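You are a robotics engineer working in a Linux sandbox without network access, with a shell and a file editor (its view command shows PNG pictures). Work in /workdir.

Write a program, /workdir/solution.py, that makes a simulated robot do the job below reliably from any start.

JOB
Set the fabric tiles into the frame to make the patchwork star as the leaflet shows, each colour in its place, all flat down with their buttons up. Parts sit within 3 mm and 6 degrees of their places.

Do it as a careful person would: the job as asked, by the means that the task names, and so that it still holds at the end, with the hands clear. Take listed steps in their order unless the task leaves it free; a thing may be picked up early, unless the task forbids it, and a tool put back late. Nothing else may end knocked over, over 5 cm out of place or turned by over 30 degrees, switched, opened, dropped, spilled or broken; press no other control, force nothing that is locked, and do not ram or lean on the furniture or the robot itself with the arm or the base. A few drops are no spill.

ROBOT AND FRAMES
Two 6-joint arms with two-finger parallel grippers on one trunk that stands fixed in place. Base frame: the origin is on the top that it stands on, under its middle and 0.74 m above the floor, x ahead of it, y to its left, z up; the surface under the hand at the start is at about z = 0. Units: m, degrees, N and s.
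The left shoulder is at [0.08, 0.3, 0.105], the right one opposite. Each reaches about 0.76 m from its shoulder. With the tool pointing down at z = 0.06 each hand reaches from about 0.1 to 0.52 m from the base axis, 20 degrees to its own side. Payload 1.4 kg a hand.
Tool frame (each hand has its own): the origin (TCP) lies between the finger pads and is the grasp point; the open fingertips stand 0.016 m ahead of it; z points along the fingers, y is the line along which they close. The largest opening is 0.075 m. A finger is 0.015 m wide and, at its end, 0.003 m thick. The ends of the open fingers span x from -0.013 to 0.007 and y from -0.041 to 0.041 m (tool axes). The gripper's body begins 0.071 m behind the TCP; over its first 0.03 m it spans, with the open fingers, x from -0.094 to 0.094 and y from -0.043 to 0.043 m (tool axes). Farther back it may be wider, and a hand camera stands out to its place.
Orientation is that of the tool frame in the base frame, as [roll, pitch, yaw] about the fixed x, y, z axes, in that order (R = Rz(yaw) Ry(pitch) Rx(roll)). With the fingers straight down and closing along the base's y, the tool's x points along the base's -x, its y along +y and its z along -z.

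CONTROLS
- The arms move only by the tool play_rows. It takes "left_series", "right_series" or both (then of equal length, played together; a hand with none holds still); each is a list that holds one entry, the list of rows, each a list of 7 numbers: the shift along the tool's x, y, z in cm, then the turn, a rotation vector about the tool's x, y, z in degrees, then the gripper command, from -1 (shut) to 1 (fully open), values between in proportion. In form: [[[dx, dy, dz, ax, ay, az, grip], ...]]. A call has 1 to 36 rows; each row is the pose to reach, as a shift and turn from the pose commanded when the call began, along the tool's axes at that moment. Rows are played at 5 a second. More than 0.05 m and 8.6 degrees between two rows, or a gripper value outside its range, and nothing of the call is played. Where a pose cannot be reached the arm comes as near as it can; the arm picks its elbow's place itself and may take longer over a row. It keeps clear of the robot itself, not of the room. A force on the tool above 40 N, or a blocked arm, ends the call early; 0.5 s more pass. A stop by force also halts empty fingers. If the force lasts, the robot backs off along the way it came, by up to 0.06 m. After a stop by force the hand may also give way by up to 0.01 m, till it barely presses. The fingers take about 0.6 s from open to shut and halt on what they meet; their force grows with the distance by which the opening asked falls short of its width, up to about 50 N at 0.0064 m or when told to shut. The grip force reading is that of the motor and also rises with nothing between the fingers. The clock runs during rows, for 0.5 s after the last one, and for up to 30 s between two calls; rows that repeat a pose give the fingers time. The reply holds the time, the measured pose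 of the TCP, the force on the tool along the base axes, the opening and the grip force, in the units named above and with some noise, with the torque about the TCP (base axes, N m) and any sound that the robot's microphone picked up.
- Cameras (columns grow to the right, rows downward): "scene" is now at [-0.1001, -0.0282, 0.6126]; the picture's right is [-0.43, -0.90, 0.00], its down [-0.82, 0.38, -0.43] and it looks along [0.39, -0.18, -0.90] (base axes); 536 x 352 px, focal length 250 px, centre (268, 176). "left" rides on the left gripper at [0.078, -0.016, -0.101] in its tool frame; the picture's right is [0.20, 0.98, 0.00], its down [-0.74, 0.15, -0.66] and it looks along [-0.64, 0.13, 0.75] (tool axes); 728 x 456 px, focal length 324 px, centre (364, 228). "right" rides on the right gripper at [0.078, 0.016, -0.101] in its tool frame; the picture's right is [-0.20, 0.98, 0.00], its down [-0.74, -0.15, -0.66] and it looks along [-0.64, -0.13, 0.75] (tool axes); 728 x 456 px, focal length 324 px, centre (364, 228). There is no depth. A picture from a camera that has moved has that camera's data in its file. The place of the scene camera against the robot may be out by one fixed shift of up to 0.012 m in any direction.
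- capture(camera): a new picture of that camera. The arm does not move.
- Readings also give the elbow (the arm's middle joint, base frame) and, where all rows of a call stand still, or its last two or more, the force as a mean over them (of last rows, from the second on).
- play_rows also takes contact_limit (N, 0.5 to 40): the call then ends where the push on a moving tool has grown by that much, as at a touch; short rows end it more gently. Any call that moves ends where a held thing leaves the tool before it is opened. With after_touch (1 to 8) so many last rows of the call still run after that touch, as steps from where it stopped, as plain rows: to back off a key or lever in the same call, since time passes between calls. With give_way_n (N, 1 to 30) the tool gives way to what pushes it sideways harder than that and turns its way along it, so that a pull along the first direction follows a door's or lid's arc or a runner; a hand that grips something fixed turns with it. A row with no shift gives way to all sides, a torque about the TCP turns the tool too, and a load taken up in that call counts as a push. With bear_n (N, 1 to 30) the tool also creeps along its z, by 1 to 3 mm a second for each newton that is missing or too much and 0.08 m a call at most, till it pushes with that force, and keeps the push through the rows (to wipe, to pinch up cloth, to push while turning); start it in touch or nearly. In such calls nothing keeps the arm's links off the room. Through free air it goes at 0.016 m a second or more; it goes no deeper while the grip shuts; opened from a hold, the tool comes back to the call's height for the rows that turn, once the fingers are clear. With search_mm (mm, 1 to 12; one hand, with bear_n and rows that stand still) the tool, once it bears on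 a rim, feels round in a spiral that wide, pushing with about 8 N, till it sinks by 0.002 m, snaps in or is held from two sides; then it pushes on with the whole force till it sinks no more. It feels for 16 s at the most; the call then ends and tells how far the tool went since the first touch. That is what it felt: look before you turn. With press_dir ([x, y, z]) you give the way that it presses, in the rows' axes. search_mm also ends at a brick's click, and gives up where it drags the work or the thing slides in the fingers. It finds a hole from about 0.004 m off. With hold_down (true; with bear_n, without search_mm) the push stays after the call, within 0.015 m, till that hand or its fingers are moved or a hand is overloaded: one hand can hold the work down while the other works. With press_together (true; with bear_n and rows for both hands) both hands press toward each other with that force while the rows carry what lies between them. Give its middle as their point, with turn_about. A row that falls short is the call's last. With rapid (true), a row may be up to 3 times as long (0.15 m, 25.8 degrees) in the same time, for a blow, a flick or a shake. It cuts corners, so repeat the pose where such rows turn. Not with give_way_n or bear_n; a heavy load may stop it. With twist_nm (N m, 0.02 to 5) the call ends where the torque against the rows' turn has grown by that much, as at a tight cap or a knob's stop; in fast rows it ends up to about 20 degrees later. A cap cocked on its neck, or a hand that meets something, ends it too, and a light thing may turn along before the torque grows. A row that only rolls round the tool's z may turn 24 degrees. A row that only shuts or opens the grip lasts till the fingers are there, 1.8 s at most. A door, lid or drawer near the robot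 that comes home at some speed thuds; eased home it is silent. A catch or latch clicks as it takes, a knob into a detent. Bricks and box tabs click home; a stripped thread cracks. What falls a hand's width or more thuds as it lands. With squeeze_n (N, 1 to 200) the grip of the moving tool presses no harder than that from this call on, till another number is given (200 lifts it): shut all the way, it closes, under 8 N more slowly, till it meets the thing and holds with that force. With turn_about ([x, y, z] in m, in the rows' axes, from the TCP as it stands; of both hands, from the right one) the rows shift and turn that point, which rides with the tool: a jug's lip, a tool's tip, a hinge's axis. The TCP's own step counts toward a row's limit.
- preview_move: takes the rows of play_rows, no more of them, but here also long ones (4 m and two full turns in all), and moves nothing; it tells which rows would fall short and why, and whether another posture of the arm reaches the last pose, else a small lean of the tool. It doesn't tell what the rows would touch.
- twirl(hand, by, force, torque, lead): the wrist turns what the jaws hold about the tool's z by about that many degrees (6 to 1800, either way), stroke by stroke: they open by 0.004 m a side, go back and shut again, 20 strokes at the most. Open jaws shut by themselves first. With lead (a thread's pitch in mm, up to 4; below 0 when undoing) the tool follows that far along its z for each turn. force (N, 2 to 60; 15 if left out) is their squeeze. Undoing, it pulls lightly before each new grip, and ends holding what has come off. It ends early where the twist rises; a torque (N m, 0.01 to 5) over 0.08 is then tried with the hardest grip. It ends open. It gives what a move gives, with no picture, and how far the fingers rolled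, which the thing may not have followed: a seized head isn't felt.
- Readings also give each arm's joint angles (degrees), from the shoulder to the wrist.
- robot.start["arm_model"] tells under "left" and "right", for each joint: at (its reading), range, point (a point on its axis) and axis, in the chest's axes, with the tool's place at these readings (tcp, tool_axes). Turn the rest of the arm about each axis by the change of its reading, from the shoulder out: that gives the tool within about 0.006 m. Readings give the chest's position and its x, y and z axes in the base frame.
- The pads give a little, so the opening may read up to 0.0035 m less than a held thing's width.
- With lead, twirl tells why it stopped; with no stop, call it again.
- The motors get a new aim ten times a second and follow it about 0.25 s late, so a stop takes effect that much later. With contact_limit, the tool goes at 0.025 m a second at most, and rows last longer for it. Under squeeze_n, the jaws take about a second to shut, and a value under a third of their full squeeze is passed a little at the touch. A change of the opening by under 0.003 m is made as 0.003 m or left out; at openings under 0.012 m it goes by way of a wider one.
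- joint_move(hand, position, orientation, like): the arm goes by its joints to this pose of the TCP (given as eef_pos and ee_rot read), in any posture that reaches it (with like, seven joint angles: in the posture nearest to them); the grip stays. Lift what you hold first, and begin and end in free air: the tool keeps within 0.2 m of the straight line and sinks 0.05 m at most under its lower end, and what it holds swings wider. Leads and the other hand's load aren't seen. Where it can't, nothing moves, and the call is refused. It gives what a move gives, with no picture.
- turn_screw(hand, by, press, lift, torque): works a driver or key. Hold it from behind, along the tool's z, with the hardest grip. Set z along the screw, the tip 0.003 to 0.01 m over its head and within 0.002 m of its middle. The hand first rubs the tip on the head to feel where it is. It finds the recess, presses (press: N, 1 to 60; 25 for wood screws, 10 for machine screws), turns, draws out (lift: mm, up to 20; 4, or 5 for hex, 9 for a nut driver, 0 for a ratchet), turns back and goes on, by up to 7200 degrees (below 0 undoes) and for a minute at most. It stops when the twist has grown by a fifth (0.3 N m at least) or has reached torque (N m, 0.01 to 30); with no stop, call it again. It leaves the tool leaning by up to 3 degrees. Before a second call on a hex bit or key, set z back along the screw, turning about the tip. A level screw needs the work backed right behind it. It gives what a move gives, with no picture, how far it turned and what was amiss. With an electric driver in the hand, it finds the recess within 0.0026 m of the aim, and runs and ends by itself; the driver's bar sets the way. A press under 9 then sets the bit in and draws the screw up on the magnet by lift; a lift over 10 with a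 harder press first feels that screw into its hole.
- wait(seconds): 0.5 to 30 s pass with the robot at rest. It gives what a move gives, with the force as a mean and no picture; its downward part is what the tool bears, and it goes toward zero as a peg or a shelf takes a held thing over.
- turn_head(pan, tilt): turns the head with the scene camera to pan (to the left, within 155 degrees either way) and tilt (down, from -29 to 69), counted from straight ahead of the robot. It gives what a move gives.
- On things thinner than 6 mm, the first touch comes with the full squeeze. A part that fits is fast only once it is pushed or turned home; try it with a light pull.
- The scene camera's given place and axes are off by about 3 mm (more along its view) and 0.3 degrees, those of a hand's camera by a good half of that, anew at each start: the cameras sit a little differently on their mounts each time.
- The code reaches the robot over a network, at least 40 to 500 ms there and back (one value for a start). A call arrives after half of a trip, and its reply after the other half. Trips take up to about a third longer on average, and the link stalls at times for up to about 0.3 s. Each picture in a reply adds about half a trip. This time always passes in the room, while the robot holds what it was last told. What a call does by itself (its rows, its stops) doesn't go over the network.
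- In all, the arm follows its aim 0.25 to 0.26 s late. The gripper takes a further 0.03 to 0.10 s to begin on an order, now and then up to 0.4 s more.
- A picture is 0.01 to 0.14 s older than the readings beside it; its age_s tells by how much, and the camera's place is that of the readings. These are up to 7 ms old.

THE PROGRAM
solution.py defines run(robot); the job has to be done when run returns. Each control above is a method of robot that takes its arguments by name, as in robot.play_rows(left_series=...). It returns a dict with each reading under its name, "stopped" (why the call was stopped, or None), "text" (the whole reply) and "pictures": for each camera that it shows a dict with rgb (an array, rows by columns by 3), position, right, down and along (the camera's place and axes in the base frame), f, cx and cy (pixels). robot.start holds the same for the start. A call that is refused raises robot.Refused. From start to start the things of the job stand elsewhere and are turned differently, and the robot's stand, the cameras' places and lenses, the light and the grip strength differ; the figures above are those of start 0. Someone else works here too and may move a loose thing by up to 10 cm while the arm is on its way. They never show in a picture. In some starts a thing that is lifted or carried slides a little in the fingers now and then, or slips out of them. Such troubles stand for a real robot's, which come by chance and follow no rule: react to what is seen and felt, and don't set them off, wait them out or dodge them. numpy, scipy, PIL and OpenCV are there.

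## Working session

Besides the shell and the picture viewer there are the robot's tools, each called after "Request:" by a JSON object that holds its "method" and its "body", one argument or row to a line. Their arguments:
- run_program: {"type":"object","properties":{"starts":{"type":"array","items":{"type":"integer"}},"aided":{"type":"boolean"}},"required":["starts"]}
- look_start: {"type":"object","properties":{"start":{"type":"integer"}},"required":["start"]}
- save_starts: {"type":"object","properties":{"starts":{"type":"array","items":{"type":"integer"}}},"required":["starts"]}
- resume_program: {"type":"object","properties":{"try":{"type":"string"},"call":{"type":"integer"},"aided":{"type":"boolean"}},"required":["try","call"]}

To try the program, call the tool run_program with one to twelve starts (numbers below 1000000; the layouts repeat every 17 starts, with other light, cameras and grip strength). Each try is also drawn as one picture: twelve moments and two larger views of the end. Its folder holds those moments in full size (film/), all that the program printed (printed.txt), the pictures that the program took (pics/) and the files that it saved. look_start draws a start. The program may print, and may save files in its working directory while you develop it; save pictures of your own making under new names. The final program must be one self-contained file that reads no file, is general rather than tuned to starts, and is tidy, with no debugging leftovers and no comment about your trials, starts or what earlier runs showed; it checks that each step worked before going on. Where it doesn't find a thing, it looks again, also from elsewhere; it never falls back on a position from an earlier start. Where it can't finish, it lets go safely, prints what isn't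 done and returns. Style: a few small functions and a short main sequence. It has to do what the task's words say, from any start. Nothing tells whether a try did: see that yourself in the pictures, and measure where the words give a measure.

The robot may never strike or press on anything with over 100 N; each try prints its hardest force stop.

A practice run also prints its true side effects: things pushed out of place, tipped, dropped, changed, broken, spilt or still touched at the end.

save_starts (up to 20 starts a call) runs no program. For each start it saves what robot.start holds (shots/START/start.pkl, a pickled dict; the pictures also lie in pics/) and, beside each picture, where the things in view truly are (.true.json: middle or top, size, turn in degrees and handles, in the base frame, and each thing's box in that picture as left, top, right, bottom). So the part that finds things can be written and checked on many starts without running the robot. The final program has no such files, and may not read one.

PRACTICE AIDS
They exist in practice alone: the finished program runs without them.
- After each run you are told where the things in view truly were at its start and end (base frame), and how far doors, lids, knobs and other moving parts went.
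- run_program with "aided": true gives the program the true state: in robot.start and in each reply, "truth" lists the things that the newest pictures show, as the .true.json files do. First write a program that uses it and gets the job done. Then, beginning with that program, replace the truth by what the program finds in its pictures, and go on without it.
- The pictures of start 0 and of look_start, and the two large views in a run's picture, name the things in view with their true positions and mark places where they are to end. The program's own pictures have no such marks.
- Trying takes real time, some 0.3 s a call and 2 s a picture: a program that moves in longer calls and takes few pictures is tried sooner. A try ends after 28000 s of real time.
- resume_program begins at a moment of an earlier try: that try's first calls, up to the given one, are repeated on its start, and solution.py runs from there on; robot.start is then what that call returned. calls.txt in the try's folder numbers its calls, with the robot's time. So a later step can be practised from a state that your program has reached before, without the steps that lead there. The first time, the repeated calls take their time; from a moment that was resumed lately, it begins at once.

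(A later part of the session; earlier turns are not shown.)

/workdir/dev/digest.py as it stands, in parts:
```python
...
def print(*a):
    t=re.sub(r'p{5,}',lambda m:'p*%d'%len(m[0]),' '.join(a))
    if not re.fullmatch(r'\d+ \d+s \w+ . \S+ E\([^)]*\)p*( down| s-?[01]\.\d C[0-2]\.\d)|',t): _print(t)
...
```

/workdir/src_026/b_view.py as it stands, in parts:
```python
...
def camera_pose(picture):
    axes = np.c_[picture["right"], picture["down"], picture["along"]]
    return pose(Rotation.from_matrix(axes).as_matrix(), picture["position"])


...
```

Request:
{"method": "run_program", "body": {
  "starts": [204,205,207,209,212,214,215,216,217,218,219,220]
}}

```text
start 204: the program ran to its end; ended at 1226 s after 734 calls; force stops 1, the hardest at 40 N; side effects: none; picture: runs/026_start204/film.png
truly, at the start (base frame, m): patchwork frame middle [0.371, -0.202, 0.009], turned 90.0 degrees; large square tile middle [0.424, -0.018, 0.02], turned -43.0 degrees; large triangle tile middle [0.524, 0.193, 0.019], turned 20.0 degrees; small triangle tile middle [0.111, 0.168, 0.012], turned 82.0 degrees; small triangle tile middle [0.308, 0.058, 0.02], turned 121.0 degrees; small square tile middle [0.316, -0.052, 0.02], turned -91.0 degrees; large triangle tile middle [0.427, 0.225, 0.02], turned 80.0 degrees; small triangle tile middle [0.173, -0.066, 0.012], turned 73.0 degrees; small triangle tile middle [0.119, 0.023, 0.012], turned -150.0 degrees; small square tile middle [0.24, 0.085, 0.02], turned -85.0 degrees; large triangle tile middle [0.419, -0.377, 0.02], turned 164.0 degrees; small triangle tile middle [0.304, -0.435, 0.02], turned 145.0 degrees; small triangle tile middle [0.231, -0.611, 0.02], turned -120.0 degrees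; small square tile middle [0.411, -0.645, 0.019], turned -163.0 degrees; large triangle tile middle [0.316, -0.516, 0.02], turned 143.0 degrees; small triangle tile middle [0.051, -0.538, 0.012], turned -161.0 degrees
truly, at the end (base frame, m): patchwork frame middle [0.371, -0.202, 0.009], turned 90.0 degrees; large square tile middle [0.371, -0.201, 0.022], turned -89.0 degrees; large triangle tile middle [0.459, -0.201, 0.022], turned -45.0 degrees; small triangle tile middle [0.437, -0.176, 0.022], turned -90.0 degrees; small triangle tile middle [0.396, -0.135, 0.022], turned 91.0 degrees; small square tile middle [0.44, -0.27, 0.022], turned -179.0 degrees; large triangle tile middle [0.371, -0.114, 0.022], turned 45.0 degrees; small triangle tile middle [0.344, -0.134, 0.022], turned 0.0 degrees; small triangle tile middle [0.305, -0.175, 0.022], turned -178.0 degrees; small square tile middle [0.301, -0.132, 0.022], turned -180.0 degrees; large triangle tile middle [0.371, -0.289, 0.022], turned -135.0 degrees; small triangle tile middle [0.397, -0.267, 0.022], turned -180.0 degrees; small triangle tile middle [0.345, -0.267, 0.022], turned -89.0 degrees; small square tile middle [0.44, -0.132, 0.022], turned -89.0 degrees; large triangle tile middle [0.283, -0.201, 0.022], turned 135.0 degrees; small triangle tile middle [0.305, -0.227, 0.022], turned 91.0 degrees
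The star is complete.

start 205: the program ran to its end; ended at 1095 s after 666 calls; force stops 0; side effects: none; picture: runs/026_start205/film.png
truly, at the start (base frame, m): patchwork frame middle [0.339, 0.15, 0.009], turned -89.0 degrees; large square tile middle [0.365, 0.346, 0.02], turned -154.0 degrees; large triangle tile middle [0.508, 0.502, 0.02], turned 81.0 degrees; small triangle tile middle [0.149, 0.301, 0.012], turned 88.0 degrees; small triangle tile middle [0.316, 0.438, 0.02], turned -96.0 degrees; small square tile middle [0.375, 0.517, 0.02], turned -133.0 degrees; large triangle tile middle [0.395, 0.604, 0.016], turned 7.0 degrees; small triangle tile middle [0.118, 0.527, 0.012], turned 129.0 degrees; small triangle tile middle [0.291, 0.537, 0.02], turned 153.0 degrees; small square tile middle [0.223, 0.401, 0.02], turned -124.0 degrees; large triangle tile middle [0.48, -0.016, 0.02], turned -177.0 degrees; small triangle tile middle [0.042, -0.126, 0.012], turned 112.0 degrees; small triangle tile middle [0.112, 0.022, 0.012], turned 123.0 degrees; small square tile middle [0.451, -0.085, 0.02], turned 114.0 degrees; large triangle tile middle [0.432, -0.269, 0.02], turned 169.0 degrees; small triangle tile middle [0.29, -0.155, 0.02], turned -19.0 degrees
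truly, at the end (base frame, m): patchwork frame middle [0.339, 0.15, 0.009], turned -89.0 degrees; large square tile middle [0.339, 0.15, 0.022], turned -179.0 degrees; large triangle tile middle [0.337, 0.237, 0.022], turned 46.0 degrees; small triangle tile middle [0.312, 0.217, 0.022], turned 2.0 degrees; small triangle tile middle [0.315, 0.084, 0.022], turned -88.0 degrees; small square tile middle [0.409, 0.082, 0.022], turned -177.0 degrees; large triangle tile middle [0.251, 0.149, 0.022], turned 136.0 degrees; small triangle tile middle [0.366, 0.085, 0.022], turned -178.0 degrees; small triangle tile middle [0.405, 0.126, 0.022], turned 2.0 degrees; small square tile middle [0.268, 0.218, 0.022], turned -179.0 degrees; large triangle tile middle [0.34, 0.063, 0.022], turned -134.0 degrees; small triangle tile middle [0.404, 0.177, 0.022], turned -89.0 degrees; small triangle tile middle [0.273, 0.175, 0.022], turned -179.0 degrees; small square tile middle [0.271, 0.08, 0.022], turned 91.0 degrees; large triangle tile middle [0.427, 0.151, 0.022], turned -44.0 degrees; small triangle tile middle [0.273, 0.123, 0.022], turned 92.0 degrees
The star is complete.

start 207: the program ran to its end; ended at 1143 s after 658 calls; force stops 0; side effects: none; picture: runs/026_start207/film.png
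truly, at the start (base frame, m): patchwork frame middle [0.323, 0.1, 0.009], turned 82.0 degrees; large square tile middle [0.445, 0.31, 0.02], turned -84.0 degrees; large triangle tile middle [0.515, 0.447, 0.022], turned 173.0 degrees; small triangle tile middle [0.091, 0.456, 0.012], turned -112.0 degrees; small triangle tile middle [0.298, 0.436, 0.02], turned 37.0 degrees; small square tile middle [0.321, 0.322, 0.02], turned -77.0 degrees; large triangle tile middle [0.427, 0.49, 0.02], turned -13.0 degrees; small triangle tile middle [0.158, 0.224, 0.012], turned 135.0 degrees; small triangle tile middle [0.258, 0.516, 0.02], turned 110.0 degrees; small square tile middle [0.216, 0.365, 0.02], turned -81.0 degrees; large triangle tile middle [0.429, -0.085, 0.02], turned -53.0 degrees; small triangle tile middle [0.317, -0.086, 0.02], turned -84.0 degrees; small triangle tile middle [0.317, -0.297, 0.02], turned -90.0 degrees; small square tile middle [0.348, -0.162, 0.02], turned 67.0 degrees; large triangle tile middle [0.474, -0.339, 0.022], turned 73.0 degrees; small triangle tile middle [0.184, -0.25, 0.015], turned 99.0 degrees
truly, at the end (base frame, m): patchwork frame middle [0.323, 0.1, 0.009], turned 82.0 degrees; large square tile middle [0.324, 0.1, 0.022], turned -98.0 degrees; large triangle tile middle [0.335, 0.187, 0.022], turned 37.0 degrees; small triangle tile middle [0.392, 0.117, 0.022], turned -98.0 degrees; small triangle tile middle [0.261, 0.135, 0.022], turned 171.0 degrees; small square tile middle [0.401, 0.158, 0.022], turned -97.0 degrees; large triangle tile middle [0.41, 0.087, 0.022], turned -53.0 degrees; small triangle tile middle [0.307, 0.169, 0.022], turned -8.0 degrees; small triangle tile middle [0.385, 0.065, 0.022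], turned -8.0 degrees; small square tile middle [0.264, 0.178, 0.022], turned 173.0 degrees; large triangle tile middle [0.236, 0.113, 0.022], turned 127.0 degrees; small triangle tile middle [0.34, 0.031, 0.022], turned 172.0 degrees; small triangle tile middle [0.288, 0.038, 0.022], turned -98.0 degrees; small square tile middle [0.245, 0.042, 0.022], turned 82.0 degrees; large triangle tile middle [0.311, 0.013, 0.022], turned -143.0 degrees; small triangle tile middle [0.254, 0.083, 0.022], turned 83.0 degrees
The star is complete.

start 209: the program ran to its end; ended at 1509 s after 763 calls; force stops 0; side effects: none; picture: runs/026_start209/film.png
truly, at the start (base frame, m): patchwork frame middle [0.363, 0.001, 0.009], turned -3.0 degrees; large square tile middle [0.445, 0.21, 0.02], turned -84.0 degrees; large triangle tile middle [0.541, 0.318, 0.014], turned -32.0 degrees; small triangle tile middle [0.317, 0.394, 0.02], turned -83.0 degrees; small triangle tile middle [0.298, 0.279, 0.02], turned 108.0 degrees; small square tile middle [0.325, 0.185, 0.02], turned -88.0 degrees; large triangle tile middle [0.368, 0.319, 0.02], turned 167.0 degrees; small triangle tile middle [0.245, 0.361, 0.02], turned -47.0 degrees; small triangle tile middle [0.132, 0.109, 0.012], turned 123.0 degrees; small square tile middle [0.148, 0.29, 0.012], turned -41.0 degrees; large triangle tile middle [0.361, -0.208, 0.02], turned 159.0 degrees; small triangle tile middle [0.067, -0.149, 0.012], turned 81.0 degrees; small square tile middle [0.305, -0.445, 0.019], turned -165.0 degrees; large triangle tile middle [0.493, -0.388, 0.02], turned -179.0 degrees; small triangle tile middle [0.278, -0.31, 0.02], turned -116.0 degrees; small triangle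 tile middle [0.283, -0.154, 0.02], turned 47.0 degrees
truly, at the end (base frame, m): patchwork frame middle [0.363, 0.001, 0.009], turned -3.0 degrees; large square tile middle [0.363, 0.001, 0.022], turned -93.0 degrees; large triangle tile middle [0.368, 0.089, 0.022], turned 42.0 degrees; small triangle tile middle [0.296, -0.021, 0.022], turned 88.0 degrees; small triangle tile middle [0.392, 0.066, 0.022], turned 88.0 degrees; small square tile middle [0.298, 0.074, 0.022], turned -92.0 degrees; large triangle tile middle [0.276, 0.006, 0.022], turned 133.0 degrees; small triangle tile middle [0.34, 0.069, 0.022], turned -2.0 degrees; small triangle tile middle [0.299, 0.03, 0.022], turned 178.0 degrees; small square tile middle [0.291, -0.065, 0.022], turned 88.0 degrees; large triangle tile middle [0.451, -0.004, 0.022], turned -48.0 degrees; small triangle tile middle [0.431, 0.024, 0.022], turned -92.0 degrees; small triangle tile middle [0.428, -0.028, 0.022], turned -3.0 degrees; small square tile middle [0.429, -0.071, 0.022], turned 178.0 degrees; large triangle tile middle [0.359, -0.086, 0.022], turned -138.0 degrees; small triangle tile middle [0.387, -0.065, 0.022], turned 177.0 degrees
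The star is complete.

start 212: the program ran to its end; ended at 1402 s after 786 calls; force stops 0; side effects: none; picture: runs/026_start212/film.png
truly, at the start (base frame, m): patchwork frame middle [0.327, -0.225, 0.009], turned -87.0 degrees; large square tile middle [0.445, 0.01, 0.02], turned -84.0 degrees; large triangle tile middle [0.47, 0.117, 0.02], turned 1.0 degrees; small triangle tile middle [0.297, 0.154, 0.02], turned -134.0 degrees; small triangle tile middle [0.3, 0.043, 0.02], turned -50.0 degrees; small square tile middle [0.325, -0.015, 0.02], turned -88.0 degrees; large triangle tile middle [0.389, 0.131, 0.02], turned 30.0 degrees; small triangle tile middle [0.175, -0.07, 0.016], turned -84.0 degrees; small triangle tile middle [0.207, 0.192, 0.02], turned 78.0 degrees; small square tile middle [0.201, 0.089, 0.02], turned 97.0 degrees; large triangle tile middle [0.474, -0.385, 0.02], turned -11.0 degrees; small triangle tile middle [0.135, -0.594, 0.012], turned -169.0 degrees; small square tile middle [0.348, -0.49, 0.02], turned -119.0 degrees; large triangle tile middle [0.428, -0.568, 0.02], turned -71.0 degrees; small triangle tile middle [0.241, -0.477, 0.02], turned 27.0 degrees; small triangle tile middle [0.267, -0.402, 0.02], turned 23.0 degrees
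truly, at the end (base frame, m): patchwork frame middle [0.327, -0.225, 0.009], turned -87.0 degrees; large square tile middle [0.327, -0.225, 0.022], turned 3.0 degrees; large triangle tile middle [0.332, -0.312, 0.022], turned -131.0 degrees; small triangle tile middle [0.356, -0.289, 0.022], turned -178.0 degrees; small triangle tile middle [0.304, -0.293, 0.022], turned -87.0 degrees; small square tile middle [0.399, -0.29, 0.022], turned -176.0 degrees; large triangle tile middle [0.415, -0.221, 0.022], turned -42.0 degrees; small triangle tile middle [0.263, -0.255, 0.022], turned 94.0 degrees; small triangle tile middle [0.394, -0.246, 0.022], turned 3.0 degrees; small square tile middle [0.392, -0.152, 0.022], turned 94.0 degrees; large triangle tile middle [0.322, -0.138, 0.022], turned 48.0 degrees; small triangle tile middle [0.391, -0.195, 0.022], turned -86.0 degrees; small triangle tile middle [0.348, -0.158, 0.022], turned 94.0 degrees; small square tile middle [0.262, -0.298, 0.022], turned -87.0 degrees; large triangle tile middle [0.239, -0.23, 0.022], turned 138.0 degrees; small triangle tile middle [0.297, -0.16, 0.022], turned 4.0 degrees
The star is complete.

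start 214: the program ran to its end; ended at 1051 s after 663 calls; force stops 0; side effects: none; picture: runs/026_start214/film.png
truly, at the start (base frame, m): patchwork frame middle [0.27, 0.104, 0.009], turned 91.0 degrees; large square tile middle [0.455, 0.286, 0.02], turned 166.0 degrees; large triangle tile middle [0.506, 0.45, 0.02], turned 58.0 degrees; small triangle tile middle [0.185, 0.452, 0.016], turned -177.0 degrees; small triangle tile middle [0.316, 0.388, 0.02], turned -96.0 degrees; small square tile middle [0.335, 0.278, 0.02], turned 84.0 degrees; large triangle tile middle [0.4, 0.445, 0.02], turned 16.0 degrees; small triangle tile middle [0.195, 0.322, 0.018], turned -3.0 degrees; small triangle tile middle [0.26, 0.505, 0.02], turned -36.0 degrees; small square tile middle [0.22, 0.385, 0.02], turned 64.0 degrees; large triangle tile middle [0.475, -0.033, 0.017], turned 7.0 degrees; small triangle tile middle [0.16, -0.048, 0.012], turned -91.0 degrees; small triangle tile middle [0.317, -0.297, 0.02], turned -90.0 degrees; small square tile middle [0.423, -0.176, 0.02], turned -72.0 degrees; large triangle tile middle [0.483, -0.3, 0.02], turned 68.0 degrees; small triangle tile middle [0.176, -0.231, 0.012], turned -14.0 degrees
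truly, at the end (base frame, m): patchwork frame middle [0.27, 0.104, 0.009], turned 91.0 degrees; large square tile middle [0.271, 0.105, 0.022], turned 91.0 degrees; large triangle tile middle [0.358, 0.107, 0.022], turned -43.0 degrees; small triangle tile middle [0.297, 0.039, 0.022], turned -178.0 degrees; small triangle tile middle [0.294, 0.17, 0.022], turned 90.0 degrees; small square tile middle [0.338, 0.174, 0.022], turned 92.0 degrees; large triangle tile middle [0.183, 0.102, 0.022], turned 137.0 degrees; small triangle tile middle [0.336, 0.131, 0.022], turned -88.0 degrees; small triangle tile middle [0.204, 0.128, 0.022], turned -179.0 degrees; small square tile middle [0.2, 0.172, 0.022], turned 1.0 degrees; large triangle tile middle [0.268, 0.192, 0.022], turned 46.0 degrees; small triangle tile middle [0.243, 0.17, 0.022], turned 2.0 degrees; small triangle tile middle [0.337, 0.08, 0.022], turned 2.0 degrees; small square tile middle [0.203, 0.034, 0.022], turned -89.0 degrees; large triangle tile middle [0.272, 0.017, 0.022], turned -134.0 degrees; small triangle tile middle [0.205, 0.078, 0.022], turned 91.0 degrees
The star is complete.

start 215: the program ran to its end; ended at 1264 s after 771 calls; force stops 0; side effects: none; picture: runs/026_start215/film.png
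truly, at the start (base frame, m): patchwork frame middle [0.289, -0.203, 0.009], turned -95.0 degrees; large square tile middle [0.445, 0.01, 0.02], turned -84.0 degrees; large triangle tile middle [0.509, 0.127, 0.022], turned 107.0 degrees; small triangle tile middle [0.305, 0.174, 0.02], turned 18.0 degrees; small triangle tile middle [0.112, 0.036, 0.012], turned -85.0 degrees; small square tile middle [0.354, 0.056, 0.02], turned 60.0 degrees; large triangle tile middle [0.4, 0.198, 0.02], turned -36.0 degrees; small triangle tile middle [0.161, -0.027, 0.012], turned -136.0 degrees; small triangle tile middle [0.25, 0.019, 0.02], turned 29.0 degrees; small square tile middle [0.24, 0.085, 0.02], turned -85.0 degrees; large triangle tile middle [0.458, -0.21, 0.012], turned 160.0 degrees; small triangle tile middle [0.216, -0.592, 0.02], turned -161.0 degrees; small square tile middle [0.428, -0.459, 0.02], turned 65.0 degrees; large triangle tile middle [0.523, -0.484, 0.019], turned 90.0 degrees; small triangle tile middle [0.186, -0.481, 0.016], turned -176.0 degrees; small triangle tile middle [0.126, -0.582, 0.012], turned -141.0 degrees
truly, at the end (base frame, m): patchwork frame middle [0.289, -0.203, 0.009], turned -95.0 degrees; large square tile middle [0.288, -0.203, 0.022], turned 175.0 degrees; large triangle tile middle [0.297, -0.116, 0.022], turned 40.0 degrees; small triangle tile middle [0.269, -0.135, 0.022], turned -5.0 degrees; small triangle tile middle [0.226, -0.171, 0.022], turned 174.0 degrees; small square tile middle [0.363, -0.141, 0.022], turned -5.0 degrees; large triangle tile middle [0.376, -0.212, 0.022], turned -50.0 degrees; small triangle tile middle [0.308, -0.272, 0.022], turned 175.0 degrees; small triangle tile middle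 [0.351, -0.235, 0.022], turned -5.0 degrees; small square tile middle [0.35, -0.278, 0.022], turned -95.0 degrees; large triangle tile middle [0.279, -0.29, 0.022], turned -140.0 degrees; small triangle tile middle [0.221, -0.222, 0.022], turned 84.0 degrees; small triangle tile middle [0.256, -0.266, 0.022], turned -94.0 degrees; small square tile middle [0.226, -0.128, 0.022], turned 175.0 degrees; large triangle tile middle [0.201, -0.195, 0.022], turned 130.0 degrees; small triangle tile middle [0.356, -0.183, 0.022], turned -94.0 degrees
The star is complete.

start 216: the program ran to its end; ended at 1178 s after 713 calls; force stops 0; side effects: none; picture: runs/026_start216/film.png
truly, at the start (base frame, m): patchwork frame middle [0.271, -0.219, 0.009], turned 87.0 degrees; large square tile middle [0.462, -0.032, 0.02], turned 165.0 degrees; large triangle tile middle [0.484, 0.214, 0.02], turned 92.0 degrees; small triangle tile middle [0.317, 0.194, 0.02], turned -83.0 degrees; small triangle tile middle [0.307, 0.135, 0.02], turned 59.0 degrees; small square tile middle [0.428, 0.07, 0.02], turned 64.0 degrees; large triangle tile middle [0.409, 0.188, 0.02], turned 107.0 degrees; small triangle tile middle [0.141, -0.007, 0.012], turned -167.0 degrees; small triangle tile middle [0.195, 0.204, 0.018], turned -153.0 degrees; small square tile middle [0.194, 0.079, 0.018], turned -62.0 degrees; large triangle tile middle [0.454, -0.321, 0.017], turned 114.0 degrees; small triangle tile middle [0.294, -0.639, 0.02], turned -156.0 degrees; small triangle tile middle [0.11, -0.561, 0.012], turned 156.0 degrees; small square tile middle [0.389, -0.524, 0.02], turned 117.0 degrees; large triangle tile middle [0.46, -0.614, 0.02], turned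 160.0 degrees; small triangle tile middle [0.202, -0.478, 0.02], turned 176.0 degrees
truly, at the end (base frame, m): patchwork frame middle [0.271, -0.219, 0.009], turned 87.0 degrees; large square tile middle [0.27, -0.22, 0.022], turned 177.0 degrees; large triangle tile middle [0.358, -0.224, 0.022], turned -48.0 degrees; small triangle tile middle [0.292, -0.286, 0.022], turned 177.0 degrees; small triangle tile middle [0.335, -0.248, 0.022], turned -2.0 degrees; small square tile middle [0.344, -0.154, 0.022], turned 86.0 degrees; large triangle tile middle [0.276, -0.132, 0.022], turned 42.0 degrees; small triangle tile middle [0.203, -0.241, 0.022], turned 88.0 degrees; small triangle tile middle [0.3, -0.155, 0.022], turned 87.0 degrees; small square tile middle [0.336, -0.292, 0.022], turned -92.0 degrees; large triangle tile middle [0.265, -0.307, 0.022], turned -138.0 degrees; small triangle tile middle [0.248, -0.151, 0.022], turned -2.0 degrees; small triangle tile middle [0.241, -0.284, 0.022], turned -93.0 degrees; small square tile middle [0.205, -0.147, 0.022], turned 177.0 degrees; large triangle tile middle [0.183, -0.215, 0.022], turned 133.0 degrees; small triangle tile middle [0.338, -0.197, 0.022], turned -92.0 degrees
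The star is complete.

start 217: the program ran to its end; ended at 1453 s after 761 calls; force stops 0; side effects: none; picture: runs/026_start217/film.png
truly, at the start (base frame, m): patchwork frame middle [0.355, -0.018, 0.009], turned -6.0 degrees; large square tile middle [0.419, 0.183, 0.02], turned -162.0 degrees; large triangle tile middle [0.386, 0.409, 0.02], turned -173.0 degrees; small triangle tile middle [0.243, 0.267, 0.02], turned 74.0 degrees; small square tile middle [0.437, 0.329, 0.02], turned 171.0 degrees; large triangle tile middle [0.52, 0.277, 0.019], turned 175.0 degrees; small triangle tile middle [0.178, 0.23, 0.012], turned -57.0 degrees; small triangle tile middle [0.128, 0.146, 0.012], turned -141.0 degrees; small square tile middle [0.193, 0.333, 0.018], turned 0.0 degrees; large triangle tile middle [0.419, -0.218, 0.02], turned 159.0 degrees; small triangle tile middle [0.232, -0.201, 0.02], turned -41.0 degrees; small triangle tile middle [0.283, -0.383, 0.02], turned 106.0 degrees; small square tile middle [0.335, -0.29, 0.02], turned -91.0 degrees; large triangle tile middle [0.451, -0.345, 0.02], turned -47.0 degrees; small triangle tile middle [0.178, -0.313, 0.016], turned 40.0 degrees; small triangle tile middle [0.175, -0.124, 0.012], turned -71.0 degrees
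truly, at the end (base frame, m): patchwork frame middle [0.355, -0.018, 0.009], turned -5.0 degrees; large square tile middle [0.355, -0.018, 0.022], turned 175.0 degrees; large triangle tile middle [0.363, 0.069, 0.022], turned 40.0 degrees; small triangle tile middle [0.336, 0.05, 0.022], turned -5.0 degrees; small triangle tile middle [0.387, 0.046, 0.022], turned 85.0 degrees; small square tile middle [0.293, 0.057, 0.022], turned 85.0 degrees; large triangle tile middle [0.268, -0.01, 0.022], turned 130.0 degrees; small triangle tile middle [0.423, 0.001, 0.022], turned -95.0 degrees; small triangle tile middle [0.292, 0.015, 0.022], turned 175.0 degrees; small square tile middle [0.43, 0.044, 0.022], turned 175.0 degrees; large triangle tile middle [0.442, -0.026, 0.022], turned -50.0 degrees; small triangle tile middle [0.287, -0.038, 0.022], turned 85.0 degrees; small triangle tile middle [0.418, -0.05, 0.022], turned -5.0 degrees; small square tile middle [0.279, -0.08, 0.022], turned -5.0 degrees; large triangle tile middle [0.346, -0.105, 0.022], turned -140.0 degrees; small triangle tile middle [0.374, -0.087, 0.022], turned 175.0 degrees
The star is complete.

start 218: the program ran to its end; ended at 1093 s after 678 calls; force stops 0; side effects: none; picture: runs/026_start218/film.png
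truly, at the start (base frame, m): patchwork frame middle [0.329, -0.2, 0.009], turned -90.0 degrees; large square tile middle [0.445, 0.01, 0.02], turned -84.0 degrees; large triangle tile middle [0.511, 0.182, 0.02], turned -136.0 degrees; small triangle tile middle [0.201, 0.207, 0.023], turned -38.0 degrees; small triangle tile middle [0.117, 0.073, 0.012], turned -103.0 degrees; small square tile middle [0.354, 0.032, 0.02], turned 15.0 degrees; large triangle tile middle [0.397, 0.113, 0.02], turned -119.0 degrees; small triangle tile middle [0.241, 0.006, 0.02], turned -95.0 degrees; small triangle tile middle [0.104, -0.028, 0.012], turned -124.0 degrees; small square tile middle [0.297, 0.138, 0.02], turned 91.0 degrees; large triangle tile middle [0.49, -0.425, 0.02], turned -44.0 degrees; small triangle tile middle [0.092, -0.458, 0.012], turned 101.0 degrees; small square tile middle [0.32, -0.511, 0.02], turned 82.0 degrees; large triangle tile middle [0.41, -0.596, 0.02], turned -106.0 degrees; small triangle tile middle [0.241, -0.387, 0.02], turned -92.0 degrees; small square tile middle [0.295, -0.345, 0.019], turned -97.0 degrees
truly, at the end (base frame, m): patchwork frame middle [0.329, -0.2, 0.009], turned -90.0 degrees; large square tile middle [0.329, -0.199, 0.022], turned 0.0 degrees; large triangle tile middle [0.328, -0.113, 0.022], turned 45.0 degrees; small triangle tile middle [0.302, -0.134, 0.022], turned 1.0 degrees; small triangle tile middle [0.355, -0.134, 0.022], turned 91.0 degrees; small square tile middle [0.398, -0.268, 0.022], turned 0.0 degrees; large triangle tile middle [0.329, -0.288, 0.022], turned -135.0 degrees; small triangle tile middle [0.355, -0.266, 0.022], turned 180.0 degrees; small triangle tile middle [0.263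, -0.175, 0.022], turned 179.0 degrees; small square tile middle [0.26, -0.132, 0.022], turned 91.0 degrees; large triangle tile middle [0.417, -0.2, 0.022], turned -44.0 degrees; small triangle tile middle [0.264, -0.225, 0.022], turned 90.0 degrees; small triangle tile middle [0.303, -0.266, 0.022], turned -89.0 degrees; small square tile middle [0.261, -0.269, 0.022], turned 92.0 degrees; large triangle tile middle [0.242, -0.2, 0.022], turned 136.0 degrees; small triangle tile middle [0.394, -0.174, 0.022], turned -90.0 degrees
The star is complete.

start 219: the program ran to its end; ended at 1176 s after 730 calls; force stops 0; side effects: none; picture: runs/026_start219/film.png
truly, at the start (base frame, m): patchwork frame middle [0.322, -0.213, 0.009], turned -89.0 degrees; large square tile middle [0.445, 0.01, 0.02], turned -84.0 degrees; large triangle tile middle [0.531, 0.139, 0.018], turned -135.0 degrees; small triangle tile middle [0.309, 0.167, 0.02], turned -25.0 degrees; small triangle tile middle [0.129, 0.096, 0.012], turned 13.0 degrees; small square tile middle [0.323, -0.055, 0.02], turned -101.0 degrees; large triangle tile middle [0.385, 0.199, 0.02], turned -8.0 degrees; small triangle tile middle [0.147, -0.022, 0.012], turned 127.0 degrees; small triangle tile middle [0.035, 0.09, 0.012], turned -157.0 degrees; small square tile middle [0.236, 0.126, 0.02], turned 40.0 degrees; large triangle tile middle [0.452, -0.389, 0.02], turned 75.0 degrees; small triangle tile middle [0.112, -0.52, 0.012], turned -77.0 degrees; small triangle tile middle [0.317, -0.597, 0.02], turned -90.0 degrees; small square tile middle [0.331, -0.518, 0.02], turned -142.0 degrees; large triangle tile middle [0.432, -0.543, 0.02], turned -127.0 degrees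; small triangle tile middle [0.187, -0.484, 0.016], turned -164.0 degrees
truly, at the end (base frame, m): patchwork frame middle [0.322, -0.213, 0.009], turned -89.0 degrees; large square tile middle [0.322, -0.213, 0.022], turned -88.0 degrees; large triangle tile middle [0.324, -0.3, 0.022], turned -133.0 degrees; small triangle tile middle [0.35, -0.278, 0.022], turned -179.0 degrees; small triangle tile middle [0.389, -0.237, 0.022], turned 2.0 degrees; small square tile middle [0.393, -0.28, 0.022], turned -177.0 degrees; large triangle tile middle [0.409, -0.211, 0.022], turned -44.0 degrees; small triangle tile middle [0.296, -0.148, 0.022], turned 1.0 degrees; small triangle tile middle [0.347, -0.146, 0.022], turned 92.0 degrees; small square tile middle [0.389, -0.142, 0.022], turned 91.0 degrees; large triangle tile middle [0.32, -0.125, 0.022], turned 46.0 degrees; small triangle tile middle [0.388, -0.185, 0.022], turned -89.0 degrees; small triangle tile middle [0.297, -0.279, 0.022], turned -89.0 degrees; small square tile middle [0.255, -0.283, 0.022], turned -88.0 degrees; large triangle tile middle [0.235, -0.214, 0.022], turned 137.0 degrees; small triangle tile middle [0.256, -0.24, 0.022], turned 92.0 degrees
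The star is complete.

start 220: the program ran to its end; ended at 1079 s after 637 calls; force stops 0; side effects: none; picture: runs/026_start220/film.png
truly, at the start (base frame, m): patchwork frame middle [0.343, 0.084, 0.009], turned -89.0 degrees; large square tile middle [0.459, 0.271, 0.02], turned -72.0 degrees; large triangle tile middle [0.505, 0.521, 0.02], turned -35.0 degrees; small triangle tile middle [0.317, 0.494, 0.02], turned -83.0 degrees; small triangle tile middle [0.264, 0.369, 0.02], turned -157.0 degrees; small square tile middle [0.325, 0.285, 0.02], turned -88.0 degrees; large triangle tile middle [0.415, 0.456, 0.02], turned -178.0 degrees; small triangle tile middle [0.261, 0.282, 0.02], turned 120.0 degrees; small triangle tile middle [0.224, 0.453, 0.02], turned 172.0 degrees; large triangle tile middle [0.478, -0.11, 0.02], turned -57.0 degrees; small triangle tile middle [0.317, -0.083, 0.02], turned -85.0 degrees; small triangle tile middle [0.024, -0.126, 0.012], turned -97.0 degrees; small square tile middle [0.329, -0.142, 0.02], turned -77.0 degrees; large triangle tile middle [0.395, -0.272, 0.02], turned 161.0 degrees; small triangle tile middle [0.219, -0.226, 0.02], turned 167.0 degrees; small triangle tile middle [0.196, -0.072, 0.012], turned -42.0 degrees
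truly, at the end (base frame, m): patchwork frame middle [0.343, 0.084, 0.009], turned -89.0 degrees; large square tile middle [0.343, 0.085, 0.022], turned -89.0 degrees; large triangle tile middle [0.43, 0.086, 0.022], turned -44.0 degrees; small triangle tile middle [0.315, 0.15, 0.022], turned 3.0 degrees; small triangle tile middle [0.41, 0.059, 0.022], turned 1.0 degrees; small square tile middle [0.275, 0.013, 0.022], turned -178.0 degrees; large triangle tile middle [0.341, 0.171, 0.022], turned 46.0 degrees; small triangle tile middle [0.278, 0.057, 0.022], turned 92.0 degrees; small triangle tile middle [0.368, 0.151, 0.022], turned 92.0 degrees; small square tile middle [0.411, 0.155, 0.022], turned 0.0 degrees; large triangle tile middle [0.255, 0.082, 0.022], turned 136.0 degrees; small triangle tile middle [0.408, 0.111, 0.022], turned -89.0 degrees; small triangle tile middle [0.276, 0.109, 0.022], turned -179.0 degrees; small square tile middle [0.413, 0.017, 0.022], turned 1.0 degrees; large triangle tile middle [0.343, -0.004, 0.022], turned -134.0 degrees; small triangle tile middle [0.37, 0.019, 0.022], turned -179.0 degrees
The star is complete.
```

```bash
cd /workdir; ls runs/026_start204 runs/026_start204/film; ls runs/026_start204/pics | wc -l; ls runs/026_start204/pics | tail -8; tail -12 runs/026_start204/calls.txt | cut -c1-200; python3 -c "
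from PIL import Image
import glob
for f in sorted(glob.glob('runs/026_start204/film/*')): 
    try: print(f,Image.open(f).size)
    except Exception as e: print(f)
print(Image.open('runs/026_start204/film.png').size)"
```

```text
runs/026_start204:
calls.txt
film
film.png
pics
printed.txt
solution.py

runs/026_start204/film:
00_0s.png
01_50s.png
02_88s.png
03_141s.png
04_224s.png
05_321s.png
06_480s.png
07_630s.png
08_742s.png
09_903s.png
10_1019s.png
11_1226s.png
410
777_right.json
777_right.png
780_right.json
780_right.png
783_right.json
783_right.png
786_right.json
786_right.png
723 1201.4 s capture
724 1201.9 s preview_move
725 1204.4 s play_rows
726 1204.5 s capture
727 1205.0 s preview_move
728 1209.1 s play_rows
729 1209.3 s capture
730 1209.7 s preview_move
731 1214.0 s play_rows
732 1214.2 s capture
733 1224.8 s play_rows
734 1225.7 s joint_move
runs/026_start204/film/00_0s.png (640, 400)
runs/026_start204/film/01_50s.png (640, 400)
runs/026_start204/film/02_88s.png (640, 400)
runs/026_start204/film/03_141s.png (640, 400)
runs/026_start204/film/04_224s.png (640, 400)
runs/026_start204/film/05_321s.png (640, 400)
runs/026_start204/film/06_480s.png (640, 400)
runs/026_start204/film/07_630s.png (640, 400)
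runs/026_start204/film/08_742s.png (640, 400)
runs/026_start204/film/09_903s.png (640, 400)
runs/026_start204/film/10_1019s.png (640, 400)
runs/026_start204/film/11_1226s.png (640, 400)
(1280, 1000)
```

View /workdir/runs/026_start204/film.png

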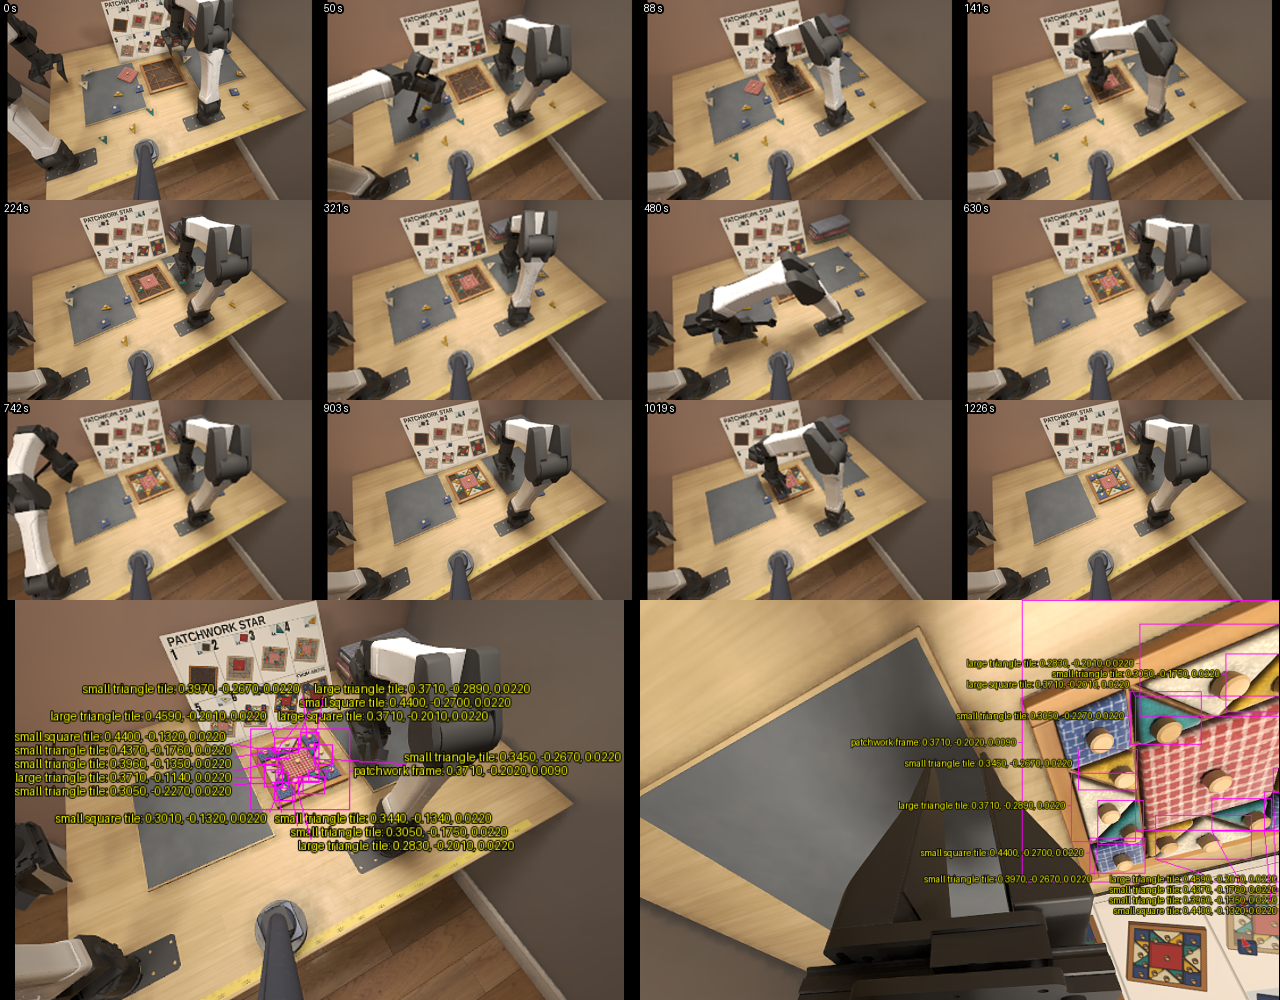

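```bash
cd /workdir && cat runs/026_start204/pics/786_right.json; cat > dev/endviews.py <<'E'
import sys,glob,json,re,os,numpy as np,cv2
FR={204:(0.371,-0.202),205:(0.339,0.15),207:(0.323,0.1),209:(0.363,0.001),212:(0.327,-0.225),214:(0.27,0.104),215:(0.289,-0.203),216:(0.271,-0.219),217:(0.355,-0.018),218:(0.329,-0.2),219:(0.322,-0.213),220:(0.343,0.084)}
rows=[]
for s,(x,y) in FR.items():
    d=glob.glob(f'/workdir/runs/026_start{s}')[0]
    fs=sorted(glob.glob(d+'/pics/*.png'),key=lambda f:int(os.path.basename(f).split('_')[0]))
    print(s,len(fs),[os.path.basename(f) for f in fs[-5:]])
    row=[]
    for f in fs[-3:]:
        j=json.load(open(f[:-4]+'.json')); im=cv2.imread(f)
        R=np.c_[j['right'],j['down'],j['along']]; p=np.array(j['position'])
        P=np.array([[x+0.125*a,y+0.125*b,0.017] for a in(-1,1) for b in (-1,1)])
        L=(P-p)@R; px=L[:,:2]/L[:,2:]*j['f']+[j['cx'],j['cy']]
        c=(px.min(0)+px.max(0))/2; w,h=440,330
        x0=int(np.clip(c[0]-w/2,0,im.shape[1]-w)); y0=int(np.clip(c[1]-h/2,0,im.shape[0]-h))
        t=cv2.resize(im[y0:y0+h,x0:x0+w],None,fx=1.4,fy=1.4,interpolation=cv2.INTER_CUBIC)
        cv2.putText(t,f'{s} {os.path.basename(f)}',(5,20),0,0.6,(0,255,0),2); row.append(t)
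    rows.append(np.hstack(row))
for k in range(4): cv2.imwrite(f'/workdir/v/end026_{k}.png',np.vstack(rows[3*k:3*k+3]))
E
python3 dev/endviews.py
```

```text
{"position": [0.428, -0.299, 0.2245], "right": [-0.939, -0.3429, -0.0272], "down": [-0.2693, 0.6833, 0.6787], "along": [-0.2142, 0.6446, -0.7339], "f": 323.9, "cx": 364.0, "cy": 228.0, "age_s": 0.109}204 205 ['774_right.png', '777_right.png', '780_right.png', '783_right.png', '786_right.png']
205 181 ['706_left.png', '709_left.png', '712_left.png', '715_left.png', '718_left.png']
207 185 ['698_left.png', '701_left.png', '704_left.png', '708_left.png', '711_left.png']
209 212 ['806_right.png', '809_right.png', '814_left.png', '817_left.png', '820_left.png']
212 211 ['828_right.png', '831_right.png', '834_right.png', '837_right.png', '840_right.png']
214 183 ['700_left.png', '703_left.png', '706_left.png', '709_left.png', '712_left.png']
215 211 ['812_right.png', '815_right.png', '818_right.png', '821_right.png', '824_right.png']
216 190 ['753_right.png', '756_right.png', '759_right.png', '762_right.png', '765_right.png']
217 223 ['807_right.png', '811_right.png', '814_right.png', '817_right.png', '820_right.png']
218 182 ['718_right.png', '721_right.png', '724_right.png', '727_right.png', '731_right.png']
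219 204 ['770_right.png', '773_right.png', '776_right.png', '779_right.png', '782_right.png']
220 179 ['675_left.png', '678_left.png', '681_left.png', '684_left.png', '687_left.png']
```

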